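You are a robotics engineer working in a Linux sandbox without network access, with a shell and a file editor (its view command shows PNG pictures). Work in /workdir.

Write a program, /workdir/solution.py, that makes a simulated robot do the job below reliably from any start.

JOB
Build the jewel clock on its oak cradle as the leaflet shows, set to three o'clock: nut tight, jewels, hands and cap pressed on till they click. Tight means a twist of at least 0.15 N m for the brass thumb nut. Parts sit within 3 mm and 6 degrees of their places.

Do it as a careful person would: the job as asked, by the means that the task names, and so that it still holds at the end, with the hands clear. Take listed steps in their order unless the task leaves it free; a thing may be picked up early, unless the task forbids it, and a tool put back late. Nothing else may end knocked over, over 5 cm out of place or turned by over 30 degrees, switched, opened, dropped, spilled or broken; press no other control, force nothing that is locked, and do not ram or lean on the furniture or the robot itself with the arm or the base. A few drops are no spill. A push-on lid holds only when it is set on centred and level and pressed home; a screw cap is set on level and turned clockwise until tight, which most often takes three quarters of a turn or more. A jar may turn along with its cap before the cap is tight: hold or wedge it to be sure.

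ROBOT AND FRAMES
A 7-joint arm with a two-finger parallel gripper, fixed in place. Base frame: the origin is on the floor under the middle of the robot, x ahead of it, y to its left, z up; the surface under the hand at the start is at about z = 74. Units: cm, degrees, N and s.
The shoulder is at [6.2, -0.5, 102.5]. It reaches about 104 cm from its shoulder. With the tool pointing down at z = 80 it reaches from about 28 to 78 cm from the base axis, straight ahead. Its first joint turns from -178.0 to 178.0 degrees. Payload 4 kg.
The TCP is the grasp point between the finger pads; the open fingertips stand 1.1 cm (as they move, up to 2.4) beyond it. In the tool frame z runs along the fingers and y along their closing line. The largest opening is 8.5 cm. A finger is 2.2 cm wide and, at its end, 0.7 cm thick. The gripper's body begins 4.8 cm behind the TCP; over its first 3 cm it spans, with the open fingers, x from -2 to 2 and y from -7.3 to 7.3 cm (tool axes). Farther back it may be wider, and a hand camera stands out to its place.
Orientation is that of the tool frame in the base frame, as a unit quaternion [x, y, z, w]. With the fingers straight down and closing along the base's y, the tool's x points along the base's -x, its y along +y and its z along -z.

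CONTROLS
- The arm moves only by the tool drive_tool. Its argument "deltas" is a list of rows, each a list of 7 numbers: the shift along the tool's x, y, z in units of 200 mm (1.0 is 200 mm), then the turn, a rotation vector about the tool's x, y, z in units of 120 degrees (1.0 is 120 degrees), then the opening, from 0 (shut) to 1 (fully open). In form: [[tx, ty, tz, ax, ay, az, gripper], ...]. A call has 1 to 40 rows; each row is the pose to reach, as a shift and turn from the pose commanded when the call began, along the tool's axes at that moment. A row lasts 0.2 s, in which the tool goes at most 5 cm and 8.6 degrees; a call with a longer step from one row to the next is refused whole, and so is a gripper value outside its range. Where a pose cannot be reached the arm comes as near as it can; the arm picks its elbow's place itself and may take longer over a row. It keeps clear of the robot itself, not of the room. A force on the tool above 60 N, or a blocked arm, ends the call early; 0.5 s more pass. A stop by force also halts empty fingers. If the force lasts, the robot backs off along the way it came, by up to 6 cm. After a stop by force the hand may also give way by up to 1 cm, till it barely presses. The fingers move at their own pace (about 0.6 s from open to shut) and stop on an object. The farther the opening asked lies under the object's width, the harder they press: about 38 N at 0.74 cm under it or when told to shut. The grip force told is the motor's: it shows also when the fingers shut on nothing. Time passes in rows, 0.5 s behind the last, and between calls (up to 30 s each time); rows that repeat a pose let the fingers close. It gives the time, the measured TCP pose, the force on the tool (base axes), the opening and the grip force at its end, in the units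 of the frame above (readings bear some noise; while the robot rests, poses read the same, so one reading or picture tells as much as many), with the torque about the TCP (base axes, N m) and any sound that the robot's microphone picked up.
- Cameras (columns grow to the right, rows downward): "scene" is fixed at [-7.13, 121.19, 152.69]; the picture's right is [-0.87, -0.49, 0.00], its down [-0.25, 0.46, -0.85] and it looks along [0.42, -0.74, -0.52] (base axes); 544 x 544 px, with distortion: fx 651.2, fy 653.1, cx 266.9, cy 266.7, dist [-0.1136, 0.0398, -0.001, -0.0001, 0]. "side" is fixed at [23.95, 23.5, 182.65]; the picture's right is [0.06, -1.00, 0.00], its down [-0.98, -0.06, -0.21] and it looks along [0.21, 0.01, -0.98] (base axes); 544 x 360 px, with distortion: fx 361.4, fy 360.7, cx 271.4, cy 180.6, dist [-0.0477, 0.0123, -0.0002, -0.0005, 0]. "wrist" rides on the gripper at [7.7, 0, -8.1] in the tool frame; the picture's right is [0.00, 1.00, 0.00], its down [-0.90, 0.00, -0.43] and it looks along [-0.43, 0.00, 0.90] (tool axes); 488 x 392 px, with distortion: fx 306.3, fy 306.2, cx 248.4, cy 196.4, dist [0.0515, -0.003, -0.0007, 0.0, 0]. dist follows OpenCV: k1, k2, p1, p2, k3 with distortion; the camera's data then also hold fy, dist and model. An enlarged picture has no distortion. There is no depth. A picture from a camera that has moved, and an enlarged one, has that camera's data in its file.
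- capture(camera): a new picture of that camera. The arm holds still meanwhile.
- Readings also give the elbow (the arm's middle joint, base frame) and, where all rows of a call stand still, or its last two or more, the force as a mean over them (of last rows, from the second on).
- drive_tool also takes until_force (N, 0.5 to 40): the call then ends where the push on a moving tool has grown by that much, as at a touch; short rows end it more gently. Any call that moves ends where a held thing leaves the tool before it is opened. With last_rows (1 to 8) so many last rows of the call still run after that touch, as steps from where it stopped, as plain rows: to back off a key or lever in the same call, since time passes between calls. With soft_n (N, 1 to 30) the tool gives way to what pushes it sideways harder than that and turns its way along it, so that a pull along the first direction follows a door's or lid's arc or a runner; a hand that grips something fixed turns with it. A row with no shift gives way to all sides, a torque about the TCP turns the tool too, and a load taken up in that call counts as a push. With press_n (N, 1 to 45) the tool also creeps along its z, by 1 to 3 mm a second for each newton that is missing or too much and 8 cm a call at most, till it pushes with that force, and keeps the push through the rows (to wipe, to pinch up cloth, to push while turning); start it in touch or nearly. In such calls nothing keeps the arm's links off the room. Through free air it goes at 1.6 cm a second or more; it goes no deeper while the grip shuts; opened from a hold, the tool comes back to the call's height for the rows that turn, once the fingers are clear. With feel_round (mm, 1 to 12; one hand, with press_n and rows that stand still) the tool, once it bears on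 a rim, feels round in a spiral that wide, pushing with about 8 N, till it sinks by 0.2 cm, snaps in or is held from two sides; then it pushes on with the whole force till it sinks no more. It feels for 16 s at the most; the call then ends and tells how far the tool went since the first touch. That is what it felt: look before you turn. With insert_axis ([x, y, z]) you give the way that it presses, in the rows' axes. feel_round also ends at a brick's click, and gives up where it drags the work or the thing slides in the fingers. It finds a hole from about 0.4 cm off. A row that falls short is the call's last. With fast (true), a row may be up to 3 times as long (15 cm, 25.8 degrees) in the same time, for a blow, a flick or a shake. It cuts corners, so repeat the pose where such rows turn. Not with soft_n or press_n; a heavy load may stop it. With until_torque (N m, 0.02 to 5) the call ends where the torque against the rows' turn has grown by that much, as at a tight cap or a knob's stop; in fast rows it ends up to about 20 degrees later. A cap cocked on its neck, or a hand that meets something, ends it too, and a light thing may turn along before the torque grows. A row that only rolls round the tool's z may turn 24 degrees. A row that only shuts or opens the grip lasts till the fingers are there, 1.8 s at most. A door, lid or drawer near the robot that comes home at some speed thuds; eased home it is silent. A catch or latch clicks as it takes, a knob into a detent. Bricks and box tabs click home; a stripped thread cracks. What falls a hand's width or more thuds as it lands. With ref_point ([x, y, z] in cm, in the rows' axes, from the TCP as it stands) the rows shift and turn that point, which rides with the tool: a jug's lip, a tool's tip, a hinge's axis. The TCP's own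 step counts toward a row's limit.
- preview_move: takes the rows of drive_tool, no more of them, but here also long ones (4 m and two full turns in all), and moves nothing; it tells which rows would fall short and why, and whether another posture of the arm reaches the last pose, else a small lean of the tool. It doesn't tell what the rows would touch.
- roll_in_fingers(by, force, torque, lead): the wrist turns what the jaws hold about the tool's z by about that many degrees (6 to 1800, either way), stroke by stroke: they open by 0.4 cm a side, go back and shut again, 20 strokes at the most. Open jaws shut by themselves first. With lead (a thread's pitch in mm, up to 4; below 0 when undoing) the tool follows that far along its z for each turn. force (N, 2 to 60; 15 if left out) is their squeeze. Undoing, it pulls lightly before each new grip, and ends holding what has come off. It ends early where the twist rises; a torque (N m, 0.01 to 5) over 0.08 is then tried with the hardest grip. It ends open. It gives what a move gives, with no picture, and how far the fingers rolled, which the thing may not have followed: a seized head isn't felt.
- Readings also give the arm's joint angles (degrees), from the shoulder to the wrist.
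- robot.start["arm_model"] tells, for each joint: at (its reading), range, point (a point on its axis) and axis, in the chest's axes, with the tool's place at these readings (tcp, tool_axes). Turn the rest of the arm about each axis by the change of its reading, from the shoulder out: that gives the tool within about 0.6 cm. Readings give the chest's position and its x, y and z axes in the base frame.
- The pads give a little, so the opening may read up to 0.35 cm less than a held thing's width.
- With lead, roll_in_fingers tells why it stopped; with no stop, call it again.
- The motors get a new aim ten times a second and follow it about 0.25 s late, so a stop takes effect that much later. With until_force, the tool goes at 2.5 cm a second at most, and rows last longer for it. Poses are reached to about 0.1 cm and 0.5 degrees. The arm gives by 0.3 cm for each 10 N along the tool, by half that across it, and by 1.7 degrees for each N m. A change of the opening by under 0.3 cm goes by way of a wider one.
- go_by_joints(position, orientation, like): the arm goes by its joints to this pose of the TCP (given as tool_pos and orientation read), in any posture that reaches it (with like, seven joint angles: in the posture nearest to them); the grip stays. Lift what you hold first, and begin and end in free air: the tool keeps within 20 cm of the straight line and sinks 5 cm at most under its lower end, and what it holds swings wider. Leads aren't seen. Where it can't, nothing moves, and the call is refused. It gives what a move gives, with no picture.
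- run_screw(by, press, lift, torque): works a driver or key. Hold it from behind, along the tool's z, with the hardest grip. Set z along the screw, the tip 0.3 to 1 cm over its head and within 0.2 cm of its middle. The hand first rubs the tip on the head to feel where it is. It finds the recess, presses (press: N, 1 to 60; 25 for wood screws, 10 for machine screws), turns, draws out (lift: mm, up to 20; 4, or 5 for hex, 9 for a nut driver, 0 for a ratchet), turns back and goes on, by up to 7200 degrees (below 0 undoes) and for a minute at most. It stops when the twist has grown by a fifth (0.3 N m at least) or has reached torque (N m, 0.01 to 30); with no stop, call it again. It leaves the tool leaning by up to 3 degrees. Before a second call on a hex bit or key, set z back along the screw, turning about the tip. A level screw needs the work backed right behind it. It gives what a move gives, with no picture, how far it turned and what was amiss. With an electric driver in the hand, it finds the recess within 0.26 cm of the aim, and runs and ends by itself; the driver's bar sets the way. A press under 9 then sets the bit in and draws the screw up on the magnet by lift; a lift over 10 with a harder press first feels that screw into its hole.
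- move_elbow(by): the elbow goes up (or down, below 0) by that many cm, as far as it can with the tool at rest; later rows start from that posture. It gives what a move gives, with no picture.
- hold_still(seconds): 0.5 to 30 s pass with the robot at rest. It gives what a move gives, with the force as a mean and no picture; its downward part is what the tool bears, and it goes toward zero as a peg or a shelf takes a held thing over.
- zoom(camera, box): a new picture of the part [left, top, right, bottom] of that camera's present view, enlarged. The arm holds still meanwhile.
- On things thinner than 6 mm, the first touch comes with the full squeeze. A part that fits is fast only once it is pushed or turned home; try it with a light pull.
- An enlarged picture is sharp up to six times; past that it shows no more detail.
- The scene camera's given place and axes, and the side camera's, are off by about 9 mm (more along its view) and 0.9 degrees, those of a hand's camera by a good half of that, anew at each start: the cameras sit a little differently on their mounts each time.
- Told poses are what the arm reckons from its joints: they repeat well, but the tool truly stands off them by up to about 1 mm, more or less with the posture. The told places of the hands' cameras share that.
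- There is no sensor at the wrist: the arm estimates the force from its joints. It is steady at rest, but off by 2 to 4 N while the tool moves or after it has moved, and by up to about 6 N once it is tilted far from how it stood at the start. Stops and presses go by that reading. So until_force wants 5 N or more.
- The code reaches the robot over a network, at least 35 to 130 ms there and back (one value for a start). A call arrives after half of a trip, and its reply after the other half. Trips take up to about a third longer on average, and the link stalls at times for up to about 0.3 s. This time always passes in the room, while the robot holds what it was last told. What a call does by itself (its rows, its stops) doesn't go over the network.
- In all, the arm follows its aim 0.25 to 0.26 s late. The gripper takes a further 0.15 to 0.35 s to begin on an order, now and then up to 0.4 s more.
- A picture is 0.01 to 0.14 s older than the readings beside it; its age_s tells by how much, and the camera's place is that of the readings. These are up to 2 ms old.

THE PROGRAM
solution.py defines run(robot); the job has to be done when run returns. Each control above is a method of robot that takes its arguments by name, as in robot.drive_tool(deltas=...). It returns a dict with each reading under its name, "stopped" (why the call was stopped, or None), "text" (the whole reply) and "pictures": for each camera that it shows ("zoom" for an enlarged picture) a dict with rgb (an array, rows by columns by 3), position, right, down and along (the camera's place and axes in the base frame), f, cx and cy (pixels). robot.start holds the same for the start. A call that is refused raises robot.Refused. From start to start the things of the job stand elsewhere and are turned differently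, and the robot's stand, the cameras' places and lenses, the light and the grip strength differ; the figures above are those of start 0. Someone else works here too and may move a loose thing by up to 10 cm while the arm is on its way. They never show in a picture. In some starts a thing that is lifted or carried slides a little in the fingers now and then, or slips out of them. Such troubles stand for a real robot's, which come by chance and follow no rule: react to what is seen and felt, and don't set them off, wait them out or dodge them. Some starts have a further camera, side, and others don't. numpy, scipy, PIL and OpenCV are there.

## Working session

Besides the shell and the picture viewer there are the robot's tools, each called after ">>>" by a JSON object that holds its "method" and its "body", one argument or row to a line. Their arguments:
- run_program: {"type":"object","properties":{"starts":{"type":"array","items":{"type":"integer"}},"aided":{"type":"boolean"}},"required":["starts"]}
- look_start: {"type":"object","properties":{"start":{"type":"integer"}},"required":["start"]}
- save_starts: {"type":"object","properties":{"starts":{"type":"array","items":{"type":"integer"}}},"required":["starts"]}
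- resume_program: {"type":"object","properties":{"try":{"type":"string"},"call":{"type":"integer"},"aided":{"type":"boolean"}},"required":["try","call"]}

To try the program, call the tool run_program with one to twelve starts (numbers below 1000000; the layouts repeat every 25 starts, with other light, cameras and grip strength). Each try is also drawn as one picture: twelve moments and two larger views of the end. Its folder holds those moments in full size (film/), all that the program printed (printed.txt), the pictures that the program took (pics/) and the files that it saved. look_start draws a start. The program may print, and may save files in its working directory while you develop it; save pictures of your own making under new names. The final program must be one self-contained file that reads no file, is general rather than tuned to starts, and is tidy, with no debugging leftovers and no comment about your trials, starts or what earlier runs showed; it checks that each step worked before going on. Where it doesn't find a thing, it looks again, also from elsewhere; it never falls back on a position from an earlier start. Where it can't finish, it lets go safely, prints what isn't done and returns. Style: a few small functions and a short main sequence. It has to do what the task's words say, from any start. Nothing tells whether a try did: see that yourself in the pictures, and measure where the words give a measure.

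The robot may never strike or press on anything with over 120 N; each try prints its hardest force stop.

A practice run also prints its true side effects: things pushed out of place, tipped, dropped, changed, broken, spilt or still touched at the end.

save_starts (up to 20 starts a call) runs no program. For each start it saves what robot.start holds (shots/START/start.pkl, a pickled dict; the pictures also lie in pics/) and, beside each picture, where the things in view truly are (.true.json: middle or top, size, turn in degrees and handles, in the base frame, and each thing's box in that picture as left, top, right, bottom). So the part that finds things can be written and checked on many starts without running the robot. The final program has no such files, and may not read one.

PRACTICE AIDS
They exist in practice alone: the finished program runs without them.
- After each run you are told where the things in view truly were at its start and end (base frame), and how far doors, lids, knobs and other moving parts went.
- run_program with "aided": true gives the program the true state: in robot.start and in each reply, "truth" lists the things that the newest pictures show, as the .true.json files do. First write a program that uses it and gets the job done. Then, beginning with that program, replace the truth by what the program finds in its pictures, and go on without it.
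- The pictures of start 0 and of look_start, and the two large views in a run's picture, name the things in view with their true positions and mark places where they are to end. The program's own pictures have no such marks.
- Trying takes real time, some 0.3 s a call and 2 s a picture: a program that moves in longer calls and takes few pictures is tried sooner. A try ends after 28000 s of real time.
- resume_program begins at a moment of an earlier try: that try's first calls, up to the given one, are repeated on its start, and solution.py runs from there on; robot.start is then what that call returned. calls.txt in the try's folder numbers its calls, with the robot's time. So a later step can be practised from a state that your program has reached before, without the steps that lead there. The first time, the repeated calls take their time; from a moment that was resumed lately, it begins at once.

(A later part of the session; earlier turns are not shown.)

```bash
cd /workdir; cat src/j_fit.py src/k_main.py
```

```text
# ---------------------------------------------------------------- fitting a part

def look_in_hand(bench, views):
    """Measures how the part now sits in the fingers: it may have turned as they shut, or slid since."""
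    part, tool = bench.part, views[0].tool
    pivot = apply(bench.held, part.middle)
    rolls = (0, -14, 14) if part.keep < 0 else (0,)
    yaws = (0, -4, 4) if part.folds > 1 else (0,)
    guesses = [tool @ pose(pivot + slide * Z, (roll, pitch, 0)) @ pose(-pivot) @ bench.held @ pose(turn=yaw * Z)
               for slide in (0, 0.5, 1.0) for pitch in (0, -10, 10) for roll in rolls for yaw in yaws]
    T, share = track(views, part.shape, guesses, 0.7, (0, 0, 10, 0.7, 0.7, 99 * (part.folds < 2)))
    trace("in hand", share, rel(inv(tool) @ T @ inv(bench.held) @ pose(pivot), pose(pivot)), bench.arm.width)
    if share < 0.4:
        raise Trouble("it does not show clearly in the fingers")
    bench.held = inv(tool) @ T
    for view in views:
        view.covers.append((part.shape, T))


def tool_on_seat(bench):
    """Where the tool stands when its load is seated; a round part is turned so that the fingers have room."""
    part, posts = bench.part, bench.posts()
    pads = hand_points(part.width, 0.8)[0]
    tools = [bench.seat(part) @ pose(turn=spin * Z) @ inv(bench.held) for spin in ([0] if part.folds else range(0, 360, 15))]
    posts = posts[(posts[:, 3] > apply(tools[0], pads)[:, 2].min() + 0.3) & (norm(posts[:, :2] - bench.seat(part)[:2, 3]) > 2)]

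    def cost(tool):
        room = (norm(apply(tool, pads[pads[:, 2] > 1.5])[:, None, :2] - posts[:, :2]) - posts[:, 2]).min(initial=0.9)
        return abs(tilt_and_heading(tool)[1]) / 100 - 3 * room + 9 * (not reachable(tool) or not reachable(nudged(tool, 8 * Z)))

    return min(tools, key=cost)


def line_up(bench):
    """Hangs the part over its seat, looks at both, and returns the tool's pose that seats it."""
    arm, part = bench.arm, bench.part
    tool, height = tool_on_seat(bench), part.entry + (1.3 if part.folds > 1 else 1.8)
    bench.travel(nudged(tool, height * Z))
    for _ in range(3):
        if abs(arm.width - part.width) > 0.45:
            raise Trouble("it is no longer between the fingers")
        middle = apply(arm.at @ bench.held, part.middle)
        views = [arm.picture(middle - 1.5 * Z, 8 if part.clicks or part.folds else 4.5),
                 arm.picture(middle, min(part.width / 2 + 1.2, 4) if part.folds < 2 else 5)]
        look_in_hand(bench, views)
        if part.mark:
            clock, share = track(views[:1], part.mark, [bench.clock], 0.6, SLIDE if part.mark in (POCKET, FACE) else SLIDE[:5] + (99,))
            trace("mark", share, rel(clock, bench.clock))
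            if share < 0.3:
                raise Trouble("its seat is not where it was")
            bench.clock = clock
        now, seat = arm.at @ bench.held, bench.seat(part)
        if not part.folds:
            seat = nudged(now, (seat - now)[:3, 3], swing(now[:3, 2], Z))
        tool = seat @ inv(bench.held)
        off = inv(arm.at) @ nudged(tool, height * Z)
        if norm(tilt_and_heading(tool)[0]) > 42 or not reachable(tool):
            raise Trouble("it sits askew in the fingers")
        if norm(off[:3, 3]) < 0.6 and norm(turn_of(off)) < 8:
            break
        arm.move(nudged(tool, height * Z))
    return tool


def push_on(bench, tool):
    """Lowers the part onto its seat, feeling for the hole if it catches; returns whether it got there."""
    arm, part, snaps = bench.arm, bench.part, bench.arm.snaps

    def gap():
        return arm.reading()[2, 3] - tool[2, 3] - part.short

    def home():
        return arm.snaps > snaps if part.clicks else gap() < 0.3

    arm.move(nudged(tool, (part.entry + 0.5) * Z))
    arm.move(nudged(tool, (part.short - 0.3) * Z), step=0.2, until_force=7); say(arm, "in"); trace("gap", gap(), (arm.reading() - tool)[:2, 3])
    if part.keep < 0:  # a thin part that is past the shaft's tip slides down by itself
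        return gap() + part.short < part.entry - 1.2
    for push in (12, 18):
        if home():
            break
        if gap() < 0.3:
            arm.move(nudged(arm.at, -0.8 * Z), step=0.1, until_force=push)
        else:
            arm.drive([arm.at] * 3, press_n=push - 3, feel_round=2.5, insert_axis=(-arm.at[2, :3]).tolist())
        say(arm, f"push {push}"); trace("gap", gap(), (arm.reading() - tool)[:2, 3])
    return home()


def mount(bench):
    """Puts the held part on its seat and lets go of it."""
    arm, part = bench.arm, bench.part
    for _ in range(3):
        if push_on(bench, line_up(bench)):
            if part.shape is NUT:  # a quarter turn starts it on the thread
                axis = bench.clock[:3, 3]
                arm.drive([pose(axis - 0.008 * k * Z, -6.5 * k * Z) @ pose(-axis) @ arm.at for k in range(1, 15)])
                say(arm, "first turn")
            let_go(bench, 0.8); say(arm, "let go")
            return
        arm.move(nudged(arm.at, (part.entry + 1) * Z), step=0.5)
    raise Trouble("it does not go on")


def stroke(arm):
    """Turns the nut on; returns whether it stood fast, so that the grip widened and narrowed over its corners."""
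    widths = []
    for angle in (195, 15, 15, 15):
        arm.roll(angle)
        widths.append(arm.width)
    changes = np.diff(widths); trace("stroke", np.array(widths), arm.reply["gripper_force"], arm.reply["wrist_torque"][2])
    return min(changes.clip(0).sum(), -changes.clip(max=0).sum()) > 0.05


def tighten(bench):
    """Runs the nut down till the fingers slip round it; squeezing with 20 to 28 N, that takes 0.25 to 0.4 N m."""
    arm, axis = bench.arm, bench.clock[:3, 3]
    grasp = pointing(axis + (2.17 + fingertip(2.35)) * Z, azimuth(axis) + 120)
    arm.opening, slips = 3.5, 0
    bench.travel(nudged(grasp, 2 * Z))
    for _ in range(20):
        arm.move(grasp, step=1)
        arm.grip(max(0, 2.3 - 30 / arm.strength))
        if abs(arm.width - 2.3) > 0.3:
            arm.grip(3.5)
            raise Trouble("the fingers missed it")
        slips = (slips + 1) * stroke(arm)
        arm.grip(3.5)
        if slips == 2:
            return
        arm.roll((tilt_and_heading(arm.at)[1] - 120 + 330) % 360 - 330)
    raise Trouble("it does not come tight")


def press_on_top(bench, part):
    """Presses on a part with the fingertips."""
    arm, seat, snaps = bench.arm, bench.seat(part)[:3, 3], bench.arm.snaps
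    top = 1.6 if part.shape is MOVEMENT else part.corners[:, 2].max()
    tool = pointing(seat + (top + fingertip(part.straddle)) * Z, azimuth(seat))
    arm.opening = part.straddle
    bench.travel(nudged(tool, (part.entry + 0.8) * Z))
    for push in (8, 13, 18) if part.clicks else (7,):
        arm.move(nudged(tool, -(0.04 * push) * Z), step=0.2 if push < 9 else 0.1, until_force=push); say(arm, f"tamp {part.name} {push}")
        trace("top", arm.reading()[2, 3] - tool[2, 3])
        if arm.snaps > snaps:
            break
    bench.rise()


def is_near(T, seat, part, rise):
    """Whether a part lies on its seat, or at most rise above it."""
    off = inv(seat) @ T
    askew = tilt_of(off) > 3 + 11 * rise or part.folds > 1 and abs(turn_of(off)[2]) > 4.5
    return norm(off[:2, 3]) < 0.4 and -0.35 < off[2, 3] < rise and not askew


def on_seat(bench, part, rise=0.22):
    """Measures the part on its seat from two sides, and with it where the clock now stands; returns its pose or None."""
    views = bench.look_at(apply(bench.seat(part), part.middle), np.clip(part.radius + 2, 5.5, 10))
    if bench.has(FACE):
        bench.clock = track(views, FACE, [bench.clock], 0.5, SLIDE)[0]
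    shape, seat = (BARE_SHAFT, bench.clock) if part.shape is MOVEMENT else (part.shape, bench.seat(part))
    guesses = [seat @ pose(turn=yaw * Z) for yaw in (range(0, 360, 2) if part.kind == "hand" else [0])]
    T = shown(views, shape, best_fit(views, shape, search(views, shape, guesses, 0.4, 1.0)[:5] + [seat], (0, 0, 0, 2, 2, 0)))
    trace("seated", part.name, support(views, shape, T)[0], rel(T, seat))
    if support(views, shape, T)[0] < CLEAR or not is_near(T, seat, part, rise):
        return None
    if part.shape in (MOVEMENT, FACE):
        bench.clock = nudged(bench.clock, (T - seat)[:3, 3] * (1, 1, 0), turn_of(T @ inv(seat)) * Z * (part.shape is FACE))
    elif part.shape is RING:
        bench.clock = track(views, BARE_SHAFT, [bench.clock], 0.4, SLIDE[:5] + (99,))[0]
    elif part.shape in (NUT, HOUR, MINUTE):
        bench.runout = (apply(inv(bench.clock), T[:3, 3]) * (1, 1, 0)).clip(-0.15, 0.15); trace("runout", bench.runout)
    return T


def check_time(bench, part, T):
    """Takes a clock hand off again if it does not point to its hour."""
    error = turn_of(inv(bench.seat(part)) @ T)[2]
    if abs(error) > 4:
        level = bench.seat(part) @ pose(turn=error * Z)
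        holds = [pointing((part.keep + fingertip(part.width)) * Z, heading) for heading in FLATS]
        pick(bench, part, level, min(holds, key=lambda G: abs(tilt_and_heading(level @ G)[1])), twist=8)
        raise Trouble("it points the wrong way")


def secure(bench, part):
    """Makes sure that the part is home; for a jewel, its click tells that."""
    if part.shape is NUT:
        tighten(bench)
    bench.rise()
    if part.shape is JEWEL:
        return
    T = on_seat(bench, part)
    if T is None:
        press_on_top(bench, part)
        T = on_seat(bench, part)
    if T is None:
        raise Trouble("it is not on its seat")
    if part.kind == "hand":
        check_time(bench, part, T)


def loose_catches(bench):
    return sum(part.clicks for part in bench.fitted()) - (bench.arm.snaps - bench.arm.pops)


def review(bench):
    """Looks the clock over: what has come off is to be done again, and what has not clicked is pressed home."""
    views, rises = bench.look_at(bench.clock[:3, 3] + Z, 9.5), {}
    bench.clock = track(views, FACE, [bench.clock], 0.5, SLIDE)[0]
    for part in [part for part in bench.fitted()[::-1] if part.clicks]:
        T = shown(views, part.shape, refine(views, part.shape, bench.seat(part), LEVEL))
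        trace("review", part.name, support(views, part.shape, T)[0], rel(T, bench.seat(part))[[0, 1, 2, 5]])
        if support(views, part.shape, T)[0] > CLEAR and is_near(T, bench.seat(part), part, 0.6):
            rises[part] = (T - bench.seat(part))[2, 3]
            for view in views:
                view.covers.append((part.shape, T))
        elif loose_catches(bench) > 0:
            bench.todo = [other for other in PARTS if other in bench.todo or other is part]
            bench.lost_at = bench.seat(part)[:3, 3]
    covered = {HOUR: bench.has(MINUTE), MINUTE: bench.has(CAP)}
    for part in sorted(rises, key=rises.get, reverse=True):
        if loose_catches(bench) > 0 and not covered.get(part.shape):
            press_on_top(bench, part)
    if bench.lost_at is not None:
        bench.survey.look_around(bench.lost_at)


# ---------------------------------------------------------------- the job

def recover(bench):
    """Gets the hand empty and clear, and looks at what has changed."""
    arm, part = bench.arm, bench.part
    here = np.r_[apply(arm.at, 2 * Z)[:2], bench.frame[2, 3] + BOARD_Z]
    arm.grip(arm.opening)
    if part and arm.width > part.shut + 0.2:
        set_down(bench)
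    else:
        bench.part = bench.held = None
        bench.rise()
        bench.survey.look_around(here)
        bench.lost_at = here
    if bench.near_clock(here):
        find_clock(bench)


def attempt(bench, part, awkward):
    """Brings the part one step on: out of a tight place, upright, or onto its seat; returns whether it is fitted."""
    if not bench.near_clock(bench.lost_at) or on_seat(bench, part, 0.7) is None:
        T = find(bench, part)
        hold, up = plan_fitting(bench, part, T), None
        if hold is None:
            hold, up = plan_turning(bench, part, T)
        if hold is None or awkward:
            rescue(bench, part, T, hold)
            return False
        pick(bench, part, T, hold)
        if up is not None:
            set_down(bench, up)
            return False
        mount(bench)
    bench.lost_at = None
    secure(bench, part)
    return True


def install(bench, part):
    """Fits a part, and starts over when something goes wrong."""
    trouble, misses = None, 0
    for _ in range(16):
        try:
            if trouble:
                recover(bench)
            trouble, awkward, misses = None, misses == 2, misses % 2
            if attempt(bench, part, awkward):
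                return
            checkpoint(bench, "turned " + part.name)
        except Trouble as new:
            trouble, misses = new, misses + isinstance(new, Miss)
            print(f"{part.name}: {trouble}"); trace("TROUBLE", part.name, trouble)
    raise Impasse(f"the {part.name} could not be fitted")


def build(bench):
    for _ in range(len(PARTS) + 8):
        if bench.todo:
            TAG[0] = bench.todo[0].name; checkpoint(bench, "next " + bench.todo[0].name)
            install(bench, bench.todo[0])
            bench.todo.pop(0)
            if loose_catches(bench) > 0 or not bench.todo:
                TAG[0] = "review"; checkpoint(bench, "review")
                review(bench)


def stand_clear(bench):
    """Sets down what the fingers still hold and lifts the hand away."""
    try:
        if bench.part:
            recover(bench)
        bench.rise()
        bench.arm.move(nudged(bench.arm.at, 5 * Z))
    except Trouble as trouble:
        print(f"Could not stand clear: {trouble}")


def main(robot):
    try:
        bench = restore(robot, BLOB) if BLOB else Bench(Arm(Proxy(robot)))
    except Trouble as trouble:
        print(f"Nothing is fitted: {trouble}")
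        return
    try:
        build(bench)
    except (Trouble, Impasse) as trouble:
        print(f"Stopped: {trouble}")
    stand_clear(bench)
    undone = [part.name for part in bench.todo] + ["a click that was not heard"] * (loose_catches(bench) > 0)
    print("Not done: " + ", ".join(undone) if undone else "The clock is built and shows three o'clock.")


def run(robot):
    try:
        main(robot)
    except Exception:
        traceback.print_exc()
    dump()
```

```bash
cd /workdir; cat src/h_bench.py src/i_grasp.py
```

```text
# ---------------------------------------------------------------- the bench: what stands in the hand's way

SLACK = 1.3  # how much wider than a part the fingers open to take it
FURNITURE = np.array([(-99, 99, -99, 99, BENCH_Z), (-16, 16, -40, 40, BOARD_Z), (0, 99, 42.5, 99, 4.5),
                      (-99, 99, -99, WALL, 99)])  # table, board, tray and wall: x and y from and to, and the top
CRADLE_BLOCK = np.array([(-9.2, 11.2, -9.2, 9.2, 0)])
BULK = {"face": [(9.2, 0.6), (2.3, 1.6)], "movement": [(3.4, 1.6), (0.6, 7.2)], "ring": [(1.2, 0.4)], "washer": [(1.4, 0.4)],
        "nut": [(1.2, 0.8)], "hand": [(0.8, 0.9)], "cap": [(0.7, 1.3)], **{colour: [(1.0, 1.7)] for colour in HUES}}


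@cache
def hand_points(width, slack=SLACK):
    """Points on the fingers, open and shut on this width, then points that keep the rest of the hand 1 cm clear."""
    tip, near = fingertip(width), width / 2
    pads = [(x, s * y, z) for x in (-1.1, -0.55, 0, 0.55, 1.1) for s in (-1, 1)
            for y, z in [(near, tip), (near + 0.7, tip), (near + slack / 2 + 0.75, tip - 0.05), (near + slack / 2 + 1.7, tip - 1.5)]]
    links = [(x, s * y, z) for x in (-2.6, 0, 2.6) for s in (-1, 1) for y, z in [(near + 4.5, -1), (1.5, -1), (7.5, -4), (4, -4)]]
    body = [r * toward(a) + z * Z for r, z in [(4.8, -7), (5, -12), (5.5, -18), (5.5, -26), (6, -33)] for a in range(0, 360, 45)]
    fittings = [(x, y, z) for x, z in [(10.2, -8), (7.5, -6), (-7, -8), (9, -16)] for y in (-2.5, 2.5)]
    return np.array(pads), np.array(links + body + fittings)


def gaps_to_blocks(points, blocks):
    x, y, z = np.moveaxis(points, -1, 0)[..., None]
    x0, x1, y0, y1, top = blocks.T
    return np.maximum(np.max([x0 - x, x - x1, y0 - y, y - y1], 0) - 0.1, z - top)


class Bench:
    """What is known of the bench: the clock so far, the loose parts and the part in the fingers."""

    def __init__(self, arm):
        self.arm = arm
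        self.frame = self.clock = calibrate(arm, find_cradle(arm))
        self.survey = Survey(arm, self.frame)
        self.survey.look_everywhere()
        self.todo = list(PARTS)
        self.part = self.held = None  # the part in the fingers and its pose in the tool's frame
        self.lost_at, self.tried = None, []  # where a part was last lost, and where the next one was sought in vain
        self.runout = 0 * Z  # where the shaft stands in the face's hole

    def seat(self, part):
        return self.clock @ pose(self.runout * (part.seat[2, 3] > 2.5)) @ part.seat

    def near_clock(self, point):
        return point is not None and norm((point - self.clock[:3, 3])[:2]) < 12

    def on_clock(self, points):
        return (abs(apply(inv(self.clock), points)[..., :2] - (1, 0)) < (10.5, 9.5)).all(-1)

    def on_dial(self, points):
        """Which points lie over the face, whose pattern can pass for parts."""
        dial = self.clock[:3, 3:].T if self.has(FACE) else self.survey.spots("face", 0.45)[0][:1]
        return (norm(points[..., None, :2] - dial[:, :2]) < 9.2).any(-1)

    def loose(self, kind):
        """Where parts of this kind seem to lie on the bench."""
        spots = self.survey.spots(kind, 0.45)[0]
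        return spots[~self.on_clock(spots)]

    def fitted(self):
        return [part for part in PARTS if part not in self.todo]

    def has(self, shape):
        return any(part.shape is shape for part in self.fitted())

    def posts(self, but=None, T=None):
        """All but one part at the pose T, as upright cylinders in the base frame: x, y, radius and top."""
        own = apply(T, np.r_[but.shape.points[::2], [but.middle]]) if but else np.zeros((1, 3))
        things = [(apply(self.clock, (9.9, y, 0)), [(0.4, 1.5)]) for y in (-1.45, 1.45)]
        things += [(self.seat(part)[:3, 3], BULK[part.kind]) for part in self.fitted()]
        things += [(apply(self.clock, socket), [(1.1, 0.45)]) for socket in SOCKETS if self.has(FACE)]
        for kind in dict.fromkeys(part.kind for part in self.todo):
            count, rise = {"face": (1, 0.5), "movement": (1, 0), "ring": (1, 1.3), "washer": (1, 1.3)}.get(kind, (4, 0))
            apart = 1.2 if but and (but.folds or but.kind == kind) else 0.5
            things += [(spot + (rise - 0.7) * Z, np.add(BULK[kind], (0.1, 0))) for spot in self.loose(kind)[:count]
                       if norm((own - spot)[:, :2]).min() > apart]
        things += [(apply(self.frame, (-11.5, y, BOARD_Z)), [(0.4, 1.8)]) for y in (24.5, 30.5)]  # the ring's and washer's pegs
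        return np.array([(*foot[:2], radius, foot[2] + height) for foot, bulk in things for radius, height in bulk])

    def gaps(self, points, posts):
        """Roughly how far each point is from the nearest thing."""
        local = apply(inv(self.frame), points)
        x, y, z = np.moveaxis(local, -1, 0)[..., None]
        leaflet = np.max([20.5 + 0.45 * z - x, abs(y) - 29, z - 26], 0)
        rounds = np.maximum(norm(points[..., None, :2] - posts[:, :2]) - posts[:, 2] - 0.2, points[..., 2:] - posts[:, 3])
        cradle = gaps_to_blocks(apply(inv(self.clock), points), CRADLE_BLOCK)
        return np.concatenate([gaps_to_blocks(local, FURNITURE), cradle, rounds, leaflet], -1).min(-1)

    def leeway(self, T, posts, width):
        """How far the hand's body stays clear of things at this pose, and the elbow of the wall."""
        elbow = apply(inv(self.frame), elbow_of(T))[1] - WALL - 11
        return min(self.gaps(apply(T, hand_points(width)[1]), posts).min(), elbow)

    def aloft(self, T):
        """The pose raised till the hand and its load pass over everything: low, but high near the shaft and the tray."""
        pads, rest = hand_points(max(self.arm.width, self.arm.opening if self.part is None else 0))
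        load = apply(self.held, self.part.corners) if self.part else pads
        points = apply(T, np.r_[pads, rest + 0.5 * Z, load])
        local = apply(inv(self.frame), points)
        shaft = self.clock[:3, 3:].T if self.has(MOVEMENT) else self.loose("movement")[:1]
        tall = (norm(points[:, None, :2] - shaft[:, :2]) < 4).any(1) | (local[:, 0] > -3) & (local[:, 1] > 39.5)
        return nudged(T, max(0, (np.where(tall, 6.4 + 0.6 * self.has(CAP), 3.2) - local[:, 2]).max()) * Z)

    def rise(self):
        self.arm.move(self.aloft(self.arm.at))

    def travel(self, goal):
        """Up, across and down to the goal."""
        if self.arm.sags() or self.arm.is_wound_up():
            self.rise()
            self.arm.straighten(self.frame[:3, 3])
        start = self.aloft(self.arm.at)
        path = [start] + line_to(start, self.aloft(goal), 2.8 if self.part else 4.0)
        heights = np.array([self.aloft(T)[2, 3] for T in path])
        heights[:-1] = np.maximum(heights[:-1], heights[1:])
        heights[1:] = np.maximum(heights[1:], heights[:-1])
        heights = np.minimum(np.maximum.accumulate(heights), np.maximum.accumulate(heights[::-1])[::-1])
        path = [nudged(T, (height - T[2, 3]) * Z) for T, height in zip(path, heights)]
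        self.arm.move(path[0], *path, path[-1], goal, step=3.0 if self.part else 4.6)
        if norm((self.arm.at - drawn_in(goal))[:3, 3]) > 1 or norm(turn_of(inv(goal) @ self.arm.at)) > 4:
            raise Trouble("the arm did not get there")

    def look_at(self, point, half):
        """Two enlarged pictures of a place, from either side."""
        distance, views = max(22, 2.6 * half), []
        for aside in (-distance / 4, distance / 4):
            self.travel(self.arm.viewpoint(point, distance, aside=aside))
            views.append(self.arm.picture(point, half))
        return views

    def look_across(self, point, half):
        """Up to two slanting pictures of a place, from the left and from the right."""
        views, posts = [], self.posts()
        for side in (-1, 1):
            poses = [self.arm.viewpoint(point, max(20, 2.6 * half), side * heading, -17) for heading in (90, 60, 120, 30)]
            for T in [T for T in poses if self.leeway(T, posts, FULL_OPENING) > 1][:1]:
                self.travel(T)
                views.append(self.arm.picture(point, half))
        return views


# ---------------------------------------------------------------- finding things

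FAINT, CLEAR, SURE = 0.45, 0.55, 0.68  # shares of a part's outline that show in the pictures


def tilt_of(T):
    return np.degrees(np.arccos(np.clip(T[2, 2], -1, 1)))


def lowest(part, T):
    return apply(T, part.corners)[:, 2].min()


def darkness(view, point):
    """How light the picture is at a point, as a share of what lies around it."""
    def light(radius):
        pixels = view.project(point + np.array([radius * toward(angle) for angle in range(0, 360, 20)]))
        return np.median([view.lab[v, u, 0] for u, v in pixels.clip(0, view.size - 1).astype(int)])
    return light(0.45) / light(1.8)


def colour_of(views, bench, T):
    """The name of the colour of the jewel at this pose."""
    points = apply(T, (JEWEL.points - 0.8 * Z) * 0.8 + 0.8 * Z)
    rgb = [view.rgb[v, u] for view in views for u, v in view.project(points).clip(0, view.size - 1).astype(int)]
    lab = to_lab(np.array([rgb]) * bench.survey.gains)
    return max(HUES, key=lambda name: tint(lab, HUES[name]).sum())


def fit_lying(views, bench, shape, ways, centre, spot, span):
    """The best fit of a shape that lies on the bench in one of these ways, with its centre near the spot."""
    guesses = []
    for way in ways:
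        T = pose(turn=turn_of(bench.frame)) @ way
        guesses.append(nudged(T, np.r_[(spot - apply(T, centre))[:2], spot[2] - 0.9 - apply(T, shape.corners)[:, 2].min()]))
    rise = 2.4 if shape is MOVEMENT and bench.on_clock(spot) else 1.4
    return best_fit(views, shape, search(views, shape, guesses, span, rise)[:12])


def fit_hand(views, bench, spot):
    """Finds a dark hub first and then the blade on it; returns which hand it is and its pose."""
    hub = fit_lying(views, bench, HUB, FLAT, 0.42 * Z, spot, 2.5)
    centre = apply(hub, 0.42 * Z)
    trace("hub", support(views, HUB, hub)[0], np.array([darkness(view, centre) for view in views]))
    if min(darkness(view, centre) for view in views) > 0.65:
        return HUB, hub
    guesses = [pose(centre) @ way @ pose(-0.42 * Z) for way in STREWN]
    fits = [(shape, best_fit(views, shape, search(views, shape, guesses, 0.3, 0.6)[:12])) for shape in (HOUR, MINUTE)]
    return max(fits, key=lambda fit: support(views, *fit)[1])


def polish(views, shape, T):
    """Rocks a rough fit to and fro, for a part that lies at an odd angle."""
    for _ in range(2):
        guesses = [T @ pose(Z, turn) @ pose(-Z) for turn in product((0, -8, 8), repeat=3)]
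        T = best_fit(views, shape, search(views, shape, guesses, 0.6, 0.6)[:5] + [T])
    return T


def is_plausible(views, bench, part, T):
    """A part is not sunk into the face; a jewel has its colour, and a hand its hub."""
    if bench.has(FACE) and norm((T - bench.clock)[:2, 3]) < 8 and lowest(part, T) < bench.clock[2, 3] + 0.2:
        return False
    if part.shape is JEWEL:
        trace("colour", colour_of(views, bench, T))
        return colour_of(views, bench, T) == part.kind
    return part.kind != "hand" or support(views, HUB, T)[0] > 0.4


def recognise(views, bench, part, spot):
    """The part's pose near the spot, or None if the pictures show something else; and how much of its outline shows."""
    shape = part.shape
    if part.kind == "hand":
        shape, T = fit_hand(views, bench, spot)
    else:
        T = fit_lying(views, bench, shape, part.turns, min(part.middle[2], 1) * Z, spot, 1.5 + 0.3 * min(part.radius, 7))
    if part.folds and shape is part.shape and support(views, shape, T)[0] < SURE:
        T = polish(views, shape, T)
    if part.folds > 1:
        T = best_fit(views, shape, [T @ pose(turn=360 * k / part.folds * Z) for k in range(part.folds)])
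    share = support(views, shape, T)[0]
    trace("recognise", part.name, shape is part.shape, share, rel(shown(views, shape, T), bench.frame))
    LOG and LOG[-1].update(spot=spot)
    if shape is not part.shape or share < (CLEAR if part.folds > 1 or bench.on_dial(spot) else FAINT) or not is_plausible(views, bench, part, T):
        return None, share * (shape is not HUB)
    return settle(views, bench, part, T), share


def settle(views, bench, part, T):
    """A part that lies nearly level lies quite level: on the table, the board, a peg, the cradle or the face."""
    rest = round(tilt_of(T) / 90) * 90
    if abs(tilt_of(T) - rest) < (4 if part.folds else 9):
        T = nudged(T, turn=swing(T[:3, 2], unit(T[:3, 2] * ((1, 1, 0) if rest == 90 else Z))))
        rise = min(bench.frame[2, 3] + np.array([BENCH_Z, BOARD_Z, BOARD_Z + 1, -0.4, 0, 0.6]) - lowest(part, T), key=abs)
        if abs(rise) < 0.45:
            T = refine(views, part.shape, nudged(T, rise * Z), SLIDE)
    return T


def examine(bench, part, spot):
    """The part's pose at this spot, or None; what is in doubt or tipped over is also looked at from the sides."""
    point, half = spot + (part.shape is MOVEMENT) * 2 * Z, min(part.radius + 2.2, 12.5)
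    views = bench.look_at(point, half)
    T, share = recognise(views, bench, part, spot)
    if 0.35 < share < SURE or T is not None and tilt_of(T) > 20:
        T, share = recognise(views + bench.look_across(point, half), bench, part, spot)
    if T is None or share < SURE:
        bench.tried.append(spot)
    return T


def likeliest(bench, part):
    """The best place to look next and its worth; places on the clock, far from a loss or tried before count less."""
    spots, worth = bench.survey.spots(part.kind, 0.25)

    def near(points, radius):
        return sum(norm((spots - point)[:, :2]) < radius for point in points)

    on_dial = bench.on_dial(spots) & (part.shape is not FACE)
    away = np.full(len(spots), 99) if bench.lost_at is None else norm((spots - bench.lost_at)[:, :2])
    worth = worth - 0.6 * near(bench.tried, 1.5) - 9 * near([bench.seat(other)[:3, 3] for other in bench.fitted()[3:]], 1.4)
    worth -= on_dial * (0.2 + 0.4 * near(apply(bench.clock, SOCKETS), 1)) + (on_dial | bench.on_clock(spots)) * 0.8 * (away > 14)
    worth += 0.6 - ((away - 8) / 30).clip(0, 0.6)
    return (spots[worth.argmax()], worth.max()) if worth.max(initial=-9) > -2 else (None, 0)


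def find(bench, part):
    """Tries the likely places in turn, and looks over the bench again when they fail."""
    for sweep in range(4):
        if sweep:
            bench.survey.look_everywhere()
        for _ in range(4):
            spot, worth = likeliest(bench, part)
            if spot is None:
                break
            trace("try", worth, apply(inv(bench.frame), spot))
            T = examine(bench, part, spot)
            if T is not None:
                bench.lost_at = None
                return T
            if worth > 0.6:
                bench.survey.look_around(spot)
    raise Impasse(f"the {part.name} is nowhere to be seen")


def find_clock(bench):
    """Finds the cradle, or the face on it, again after it may have been moved."""
    shape, folds = (FACE_ON_CRADLE, 12) if bench.has(FACE) else (CRADLE, 1)
    views = bench.look_at(bench.clock[:3, 3], 15)
    T, _ = track(views, shape, [bench.clock @ pose(turn=yaw * Z) for yaw in range(0, 360 // folds, 3)], 11, SLIDE)
    T = best_fit(views, shape, [T @ pose(turn=360 * k / folds * Z) for k in range(folds)], SLIDE)
    trace("clock", support(views, shape, T)[0], rel(T, bench.clock))
    if support(views, shape, T)[0] > 0.4 and (norm((T - bench.clock)[:3, 3]) > 0.25 or norm(turn_of(inv(bench.clock) @ T)) > 1):
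        bench.clock = T


# ---------------------------------------------------------------- choosing a hold

LEANS = (-35, 55)  # how far the hand can lean, with its camera underneath and on top
FLATS = [22.5 + 45 * k for k in range(-4, 4)]  # held from these headings, a clock hand's hub does not turn in the fingers
SHIFTS = np.array([(x, 0, z) for x in np.arange(-1.5, 1.6, 0.25) for z in np.arange(-0.4, 1.3, 0.05)])


def lean_of(T):
    return np.degrees(np.arctan2(T[2, 0], -T[2, 2]))


def approaches(bench, T, headings=None):
    """The ways to come at a part from above: cost, and the tool's heading and angle in the part's frame."""
    level = np.cross(T[:3, 2], Z) if 5 < tilt_of(T) < 175 else bench.frame[:3, 1]
    for heading in headings or bearing(level @ T[:3, :3]) + np.arange(0, 360, 15):
        for angle in range(-180, 180, 5):
            tool = T @ pointing((0, 0, 0), heading, angle)
            if abs(tool[2, 1]) < 0.25 and LEANS[0] - 1 < lean_of(tool) < LEANS[1] + 1 and reachable(tool @ pose(-3 * Z)):
                yield abs(tilt_and_heading(tool)[1]) / 150 + 2 * abs(tool[2, 1]) + abs(lean_of(tool)) / 100, heading, angle


def hold_at(bench, part, T, posts, heading, angle, up, keep):
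    """The best hold from one direction whose fingers stay above keep along up: its cost and the tool in the part's frame."""
    G, tip = pointing(part.middle, heading, angle) @ pose(-fingertip(part.width) * Z), fingertip(part.width)
    pads = hand_points(part.width)[0] + SHIFTS[:, None]
    line = apply(inv(G), np.linspace(*part.side, 15)[:, None] * Z) - SHIFTS[:, None]
    inside = np.minimum(1.1 - abs(line[..., 0]), tip - line[..., 2] + 0.15 * abs(np.cos(np.radians(angle))))
    contact = (inside / 0.3).clip(0, 1).mean(1)
    margin = 0.12 if part.keep > 0 else 0  # for a thin part the fingertips go right down
    clash = np.maximum(margin - bench.gaps(apply(T @ G, pads), posts).min(1), keep - (apply(G, pads) @ up).min(1))
    own = apply(inv(G), part.shape.points[::2]) if part.folds else np.zeros((1, 3))
    own = own[abs(abs(own[:, 1]) - part.width / 2 - 0.8) < 0.7] - SHIFTS[:, None]
    clash = np.maximum(clash, 0.12 + np.minimum(1.1 - abs(own[..., 0]), tip - own[..., 2]).max(1, initial=-1))
    cost = 3 * (1 - contact) + 10 * (0.3 - contact).clip(0) + 20 * clash.clip(0) + 0.4 * abs(SHIFTS[:, 0])
    G = G @ pose(SHIFTS[cost.argmin()])
    return cost.min() + 3 * max(0, -bench.leeway(T @ G, posts, part.width)), G


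def best_hold(bench, part, T, options, limit):
    """Picks among (cost, heading, angle, up, keep) options; returns the tool's pose in the part's frame, or None, and up."""
    posts, best = bench.posts(part, T), (limit, None, None)
    for extra, *option in sorted(options, key=lambda option: option[0]):
        if extra > best[0] - 0.5:
            break
        cost, G = hold_at(bench, part, T, posts, *option)
        if cost < 4.5 and cost + extra < best[0] and reachable(T @ G) and reachable(nudged(T @ G, 7 * Z)):
            best = (cost + extra, G, option[2]); note = cost, extra, option[:2], lean_of(T @ G), tilt_and_heading(T @ G)[1]
    trace("hold", *(note if best[1] is not None else ["none"]))
    return best[1:]


def plan_fitting(bench, part, T):
    """A hold in which the part can go straight to its seat, or None."""
    options = []
    for cost, heading, angle in approaches(bench, T, FLATS if part.kind == "hand" else None):
        tool = bench.seat(part) @ pointing(3 * Z, heading, angle)
        if part.folds:
            blade_hidden = part.kind == "hand" and abs(heading) > 30
            cost += abs(tilt_and_heading(tool)[1]) / 150 + blade_hidden + 9 * (not reachable(tool) or not reachable(nudged(tool, 8 * Z)))
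        if abs(angle) <= 30:
            options.append((cost + abs(angle) / 15, heading, angle, Z, part.keep))
    return best_hold(bench, part, T, options, 7)[0]


def plan_turning(bench, part, T):
    """A hold in which the part can be set down upright, or else on its side, and its direction that will then be up."""
    options, (slack, rests) = [], (40, [0]) if part.turns is FLAT else (15, [0, 90, -90, 180])  # a flat part falls flat
    for cost, heading, angle in approaches(bench, T):
        for rest in rests:
            lean = np.clip(wrap(angle - rest), *LEANS)
            askew = abs(wrap(angle - rest - lean))
            up = (pointing(0 * Z, heading, angle) @ inv(pointing(0 * Z, 0, lean)))[:3, 2]
            floor = (part.corners @ up).min()
            if askew <= slack and (rest == 0 or floor > -max(1.6, part.width * 0.8) or part.shape is MOVEMENT):
                options.append((cost + abs(rest) / 22 + 2 * askew / slack + abs(lean) / 60, heading, angle, up, floor + min(0.1, part.keep)))
    return best_hold(bench, part, T, options, 16)


# ---------------------------------------------------------------- taking and setting down

def pick(bench, part, T, G, width=0, twist=0):
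    """Looks once more from just above, takes the part and lifts it; a twist first frees it from a catch."""
    arm, width = bench.arm, width or part.width
    arm.opening = width + SLACK
    bench.travel(nudged(T @ G, 5 * Z))
    view = arm.picture(apply(T, part.middle), min(part.radius + 1.2, 7))
    seen, share = track([view], part.shape, [T], 0.6, SLIDE if part.folds or tilt_of(T) % 180 > 5 else SLIDE[:5] + (99,))
    trace("above", share, rel(seen, T), rel(view.tool, arm.at))
    if share < 0.38:
        raise Trouble("it has been moved")
    arm.move(nudged(seen @ G, 2.2 * Z))
    if arm.move(seen @ G, step=0.5, until_force=9) and arm.at[2, 3] > (seen @ G)[2, 3] + 0.25:
        raise Miss("the fingers met something")
    held = inv(arm.at) @ seen
    arm.grip(part.shut)
    trace("grip", arm.width, arm.reply["gripper_force"])
    if not min(width, part.width) - 0.4 < arm.width < max(width, part.width) + 0.3:
        arm.grip(width + SLACK)
        raise Miss("the fingers missed it")
    bench.part, bench.held, bench.tried = part, nudged(held, -apply(held, part.middle)[1] * Y), []
    bench.survey.forget(apply(seen, part.middle), 1.5 if part.kind == "hand" else part.radius + 0.6)
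    if twist:
        arm.roll(twist, step=2); say(arm, "twist")
    arm.move(nudged(arm.at, 2.5 * Z), step=1)


def let_go(bench, slack):
    """Eases any push and opens the fingers a little."""
    arm = bench.arm
    if norm((arm.reading() - arm.at)[:3, 3]) > 0.12:
        arm.move(arm.reading())
    arm.grip(arm.width + slack)
    bench.part = bench.held = None


def free_spot(bench, lean):
    """The tool's pose that stands its load on a clear part of the board, where the hand can lean either way."""
    part, posts, best = bench.part, bench.posts(), (-np.inf, None)
    for x, y, heading in product(range(-12, 13, 2), (*range(-36, -12, 2), *range(14, 37, 2)), (0, -40, 40, -80, 80)):
        spot = apply(bench.frame, (x, y, BOARD_Z))
        room = min((norm(posts[:, :2] - spot[:2]) - posts[:, 2]).min(), abs(y) - 9.5, 17 - abs(x), 41 - abs(y)) - part.radius
        worth = min(room, 4) - abs(norm((spot - SHOULDER)[:2]) - 50) / 5 - norm(spot - bench.arm.at[:3, 3]) / 50 - abs(heading) / 40
        if worth > best[0]:
            tool = pointing(spot, azimuth(spot) + heading, lean)
            T = tool @ bench.held
            tool = nudged(tool, np.r_[(spot - apply(T, part.middle))[:2], spot[2] - lowest(part, T)])
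            worth += 2 * min(0, bench.leeway(tool, posts, part.width))
            if worth > best[0] and reachable(tool) and reachable(nudged(tool, 8 * Z)):
                best = worth, tool
    if best[1] is None:
        raise Trouble("there is no room to set it down")
    trace("spot", best[0], lean, rel(best[1], bench.frame)[:3], tilt_and_heading(best[1])[1])
    return best[1]


def set_down(bench, up=Z):
    """Stands the held part on the board, with its direction up as nearly upward as the hand can lean."""
    arm, part = bench.arm, bench.part
    up = bench.held[:3, :3] @ up
    tool = free_spot(bench, np.clip(np.degrees(np.arctan2(up[0], -up[2])), *LEANS))
    spot = apply(tool @ bench.held, part.middle)
    bench.travel(nudged(tool, 4 * Z))
    arm.move(nudged(tool, -0.1 * Z), step=0.25, until_force=8); say(arm, "down")
    let_go(bench, SLACK)
    bench.survey.expect(part.kind, spot)
    arm.move(nudged(arm.at, 2.5 * Z), step=1.5)


def rescue(bench, part, T, missed):
    """Takes a part out of a tight place, gripped however it lies but not along the missed hold, to open ground."""
    centre, posts, best = apply(T, part.middle), bench.posts(part, T), (np.inf, None, None)
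    own = apply(T, part.shape.points) - centre
    for heading in azimuth(centre) + np.arange(-90, 90, 10):
        across = own[abs(own @ toward(heading)) < 1.1] @ toward(heading + 90)
        width, alike = np.ptp(across), 0 if missed is None else abs((T @ missed)[:3, 1] @ toward(heading + 90))
        lump = replace(part, width=min(width, 5), side=(-0.3, 0.3), folds=0)
        middle = pose(centre + (across.min() + width / 2) * toward(heading + 90))
        for lean in (0, -15, 15, 30):
            cost, G = hold_at(bench, lump, middle, posts, heading, lean, Z, -9)
            cost += width + 2 * alike + abs(lean) / 30
            if cost < best[0] and width < 5 and reachable(middle @ G):
                best = cost, inv(T) @ middle @ G, width; note = heading - azimuth(centre), lean, width
    if best[0] > 12:
        raise Trouble("the fingers cannot get at it")
    trace("rescue", best[0], *note)
    pick(bench, part, T, *best[1:])
    set_down(bench, T[2, :3])
```

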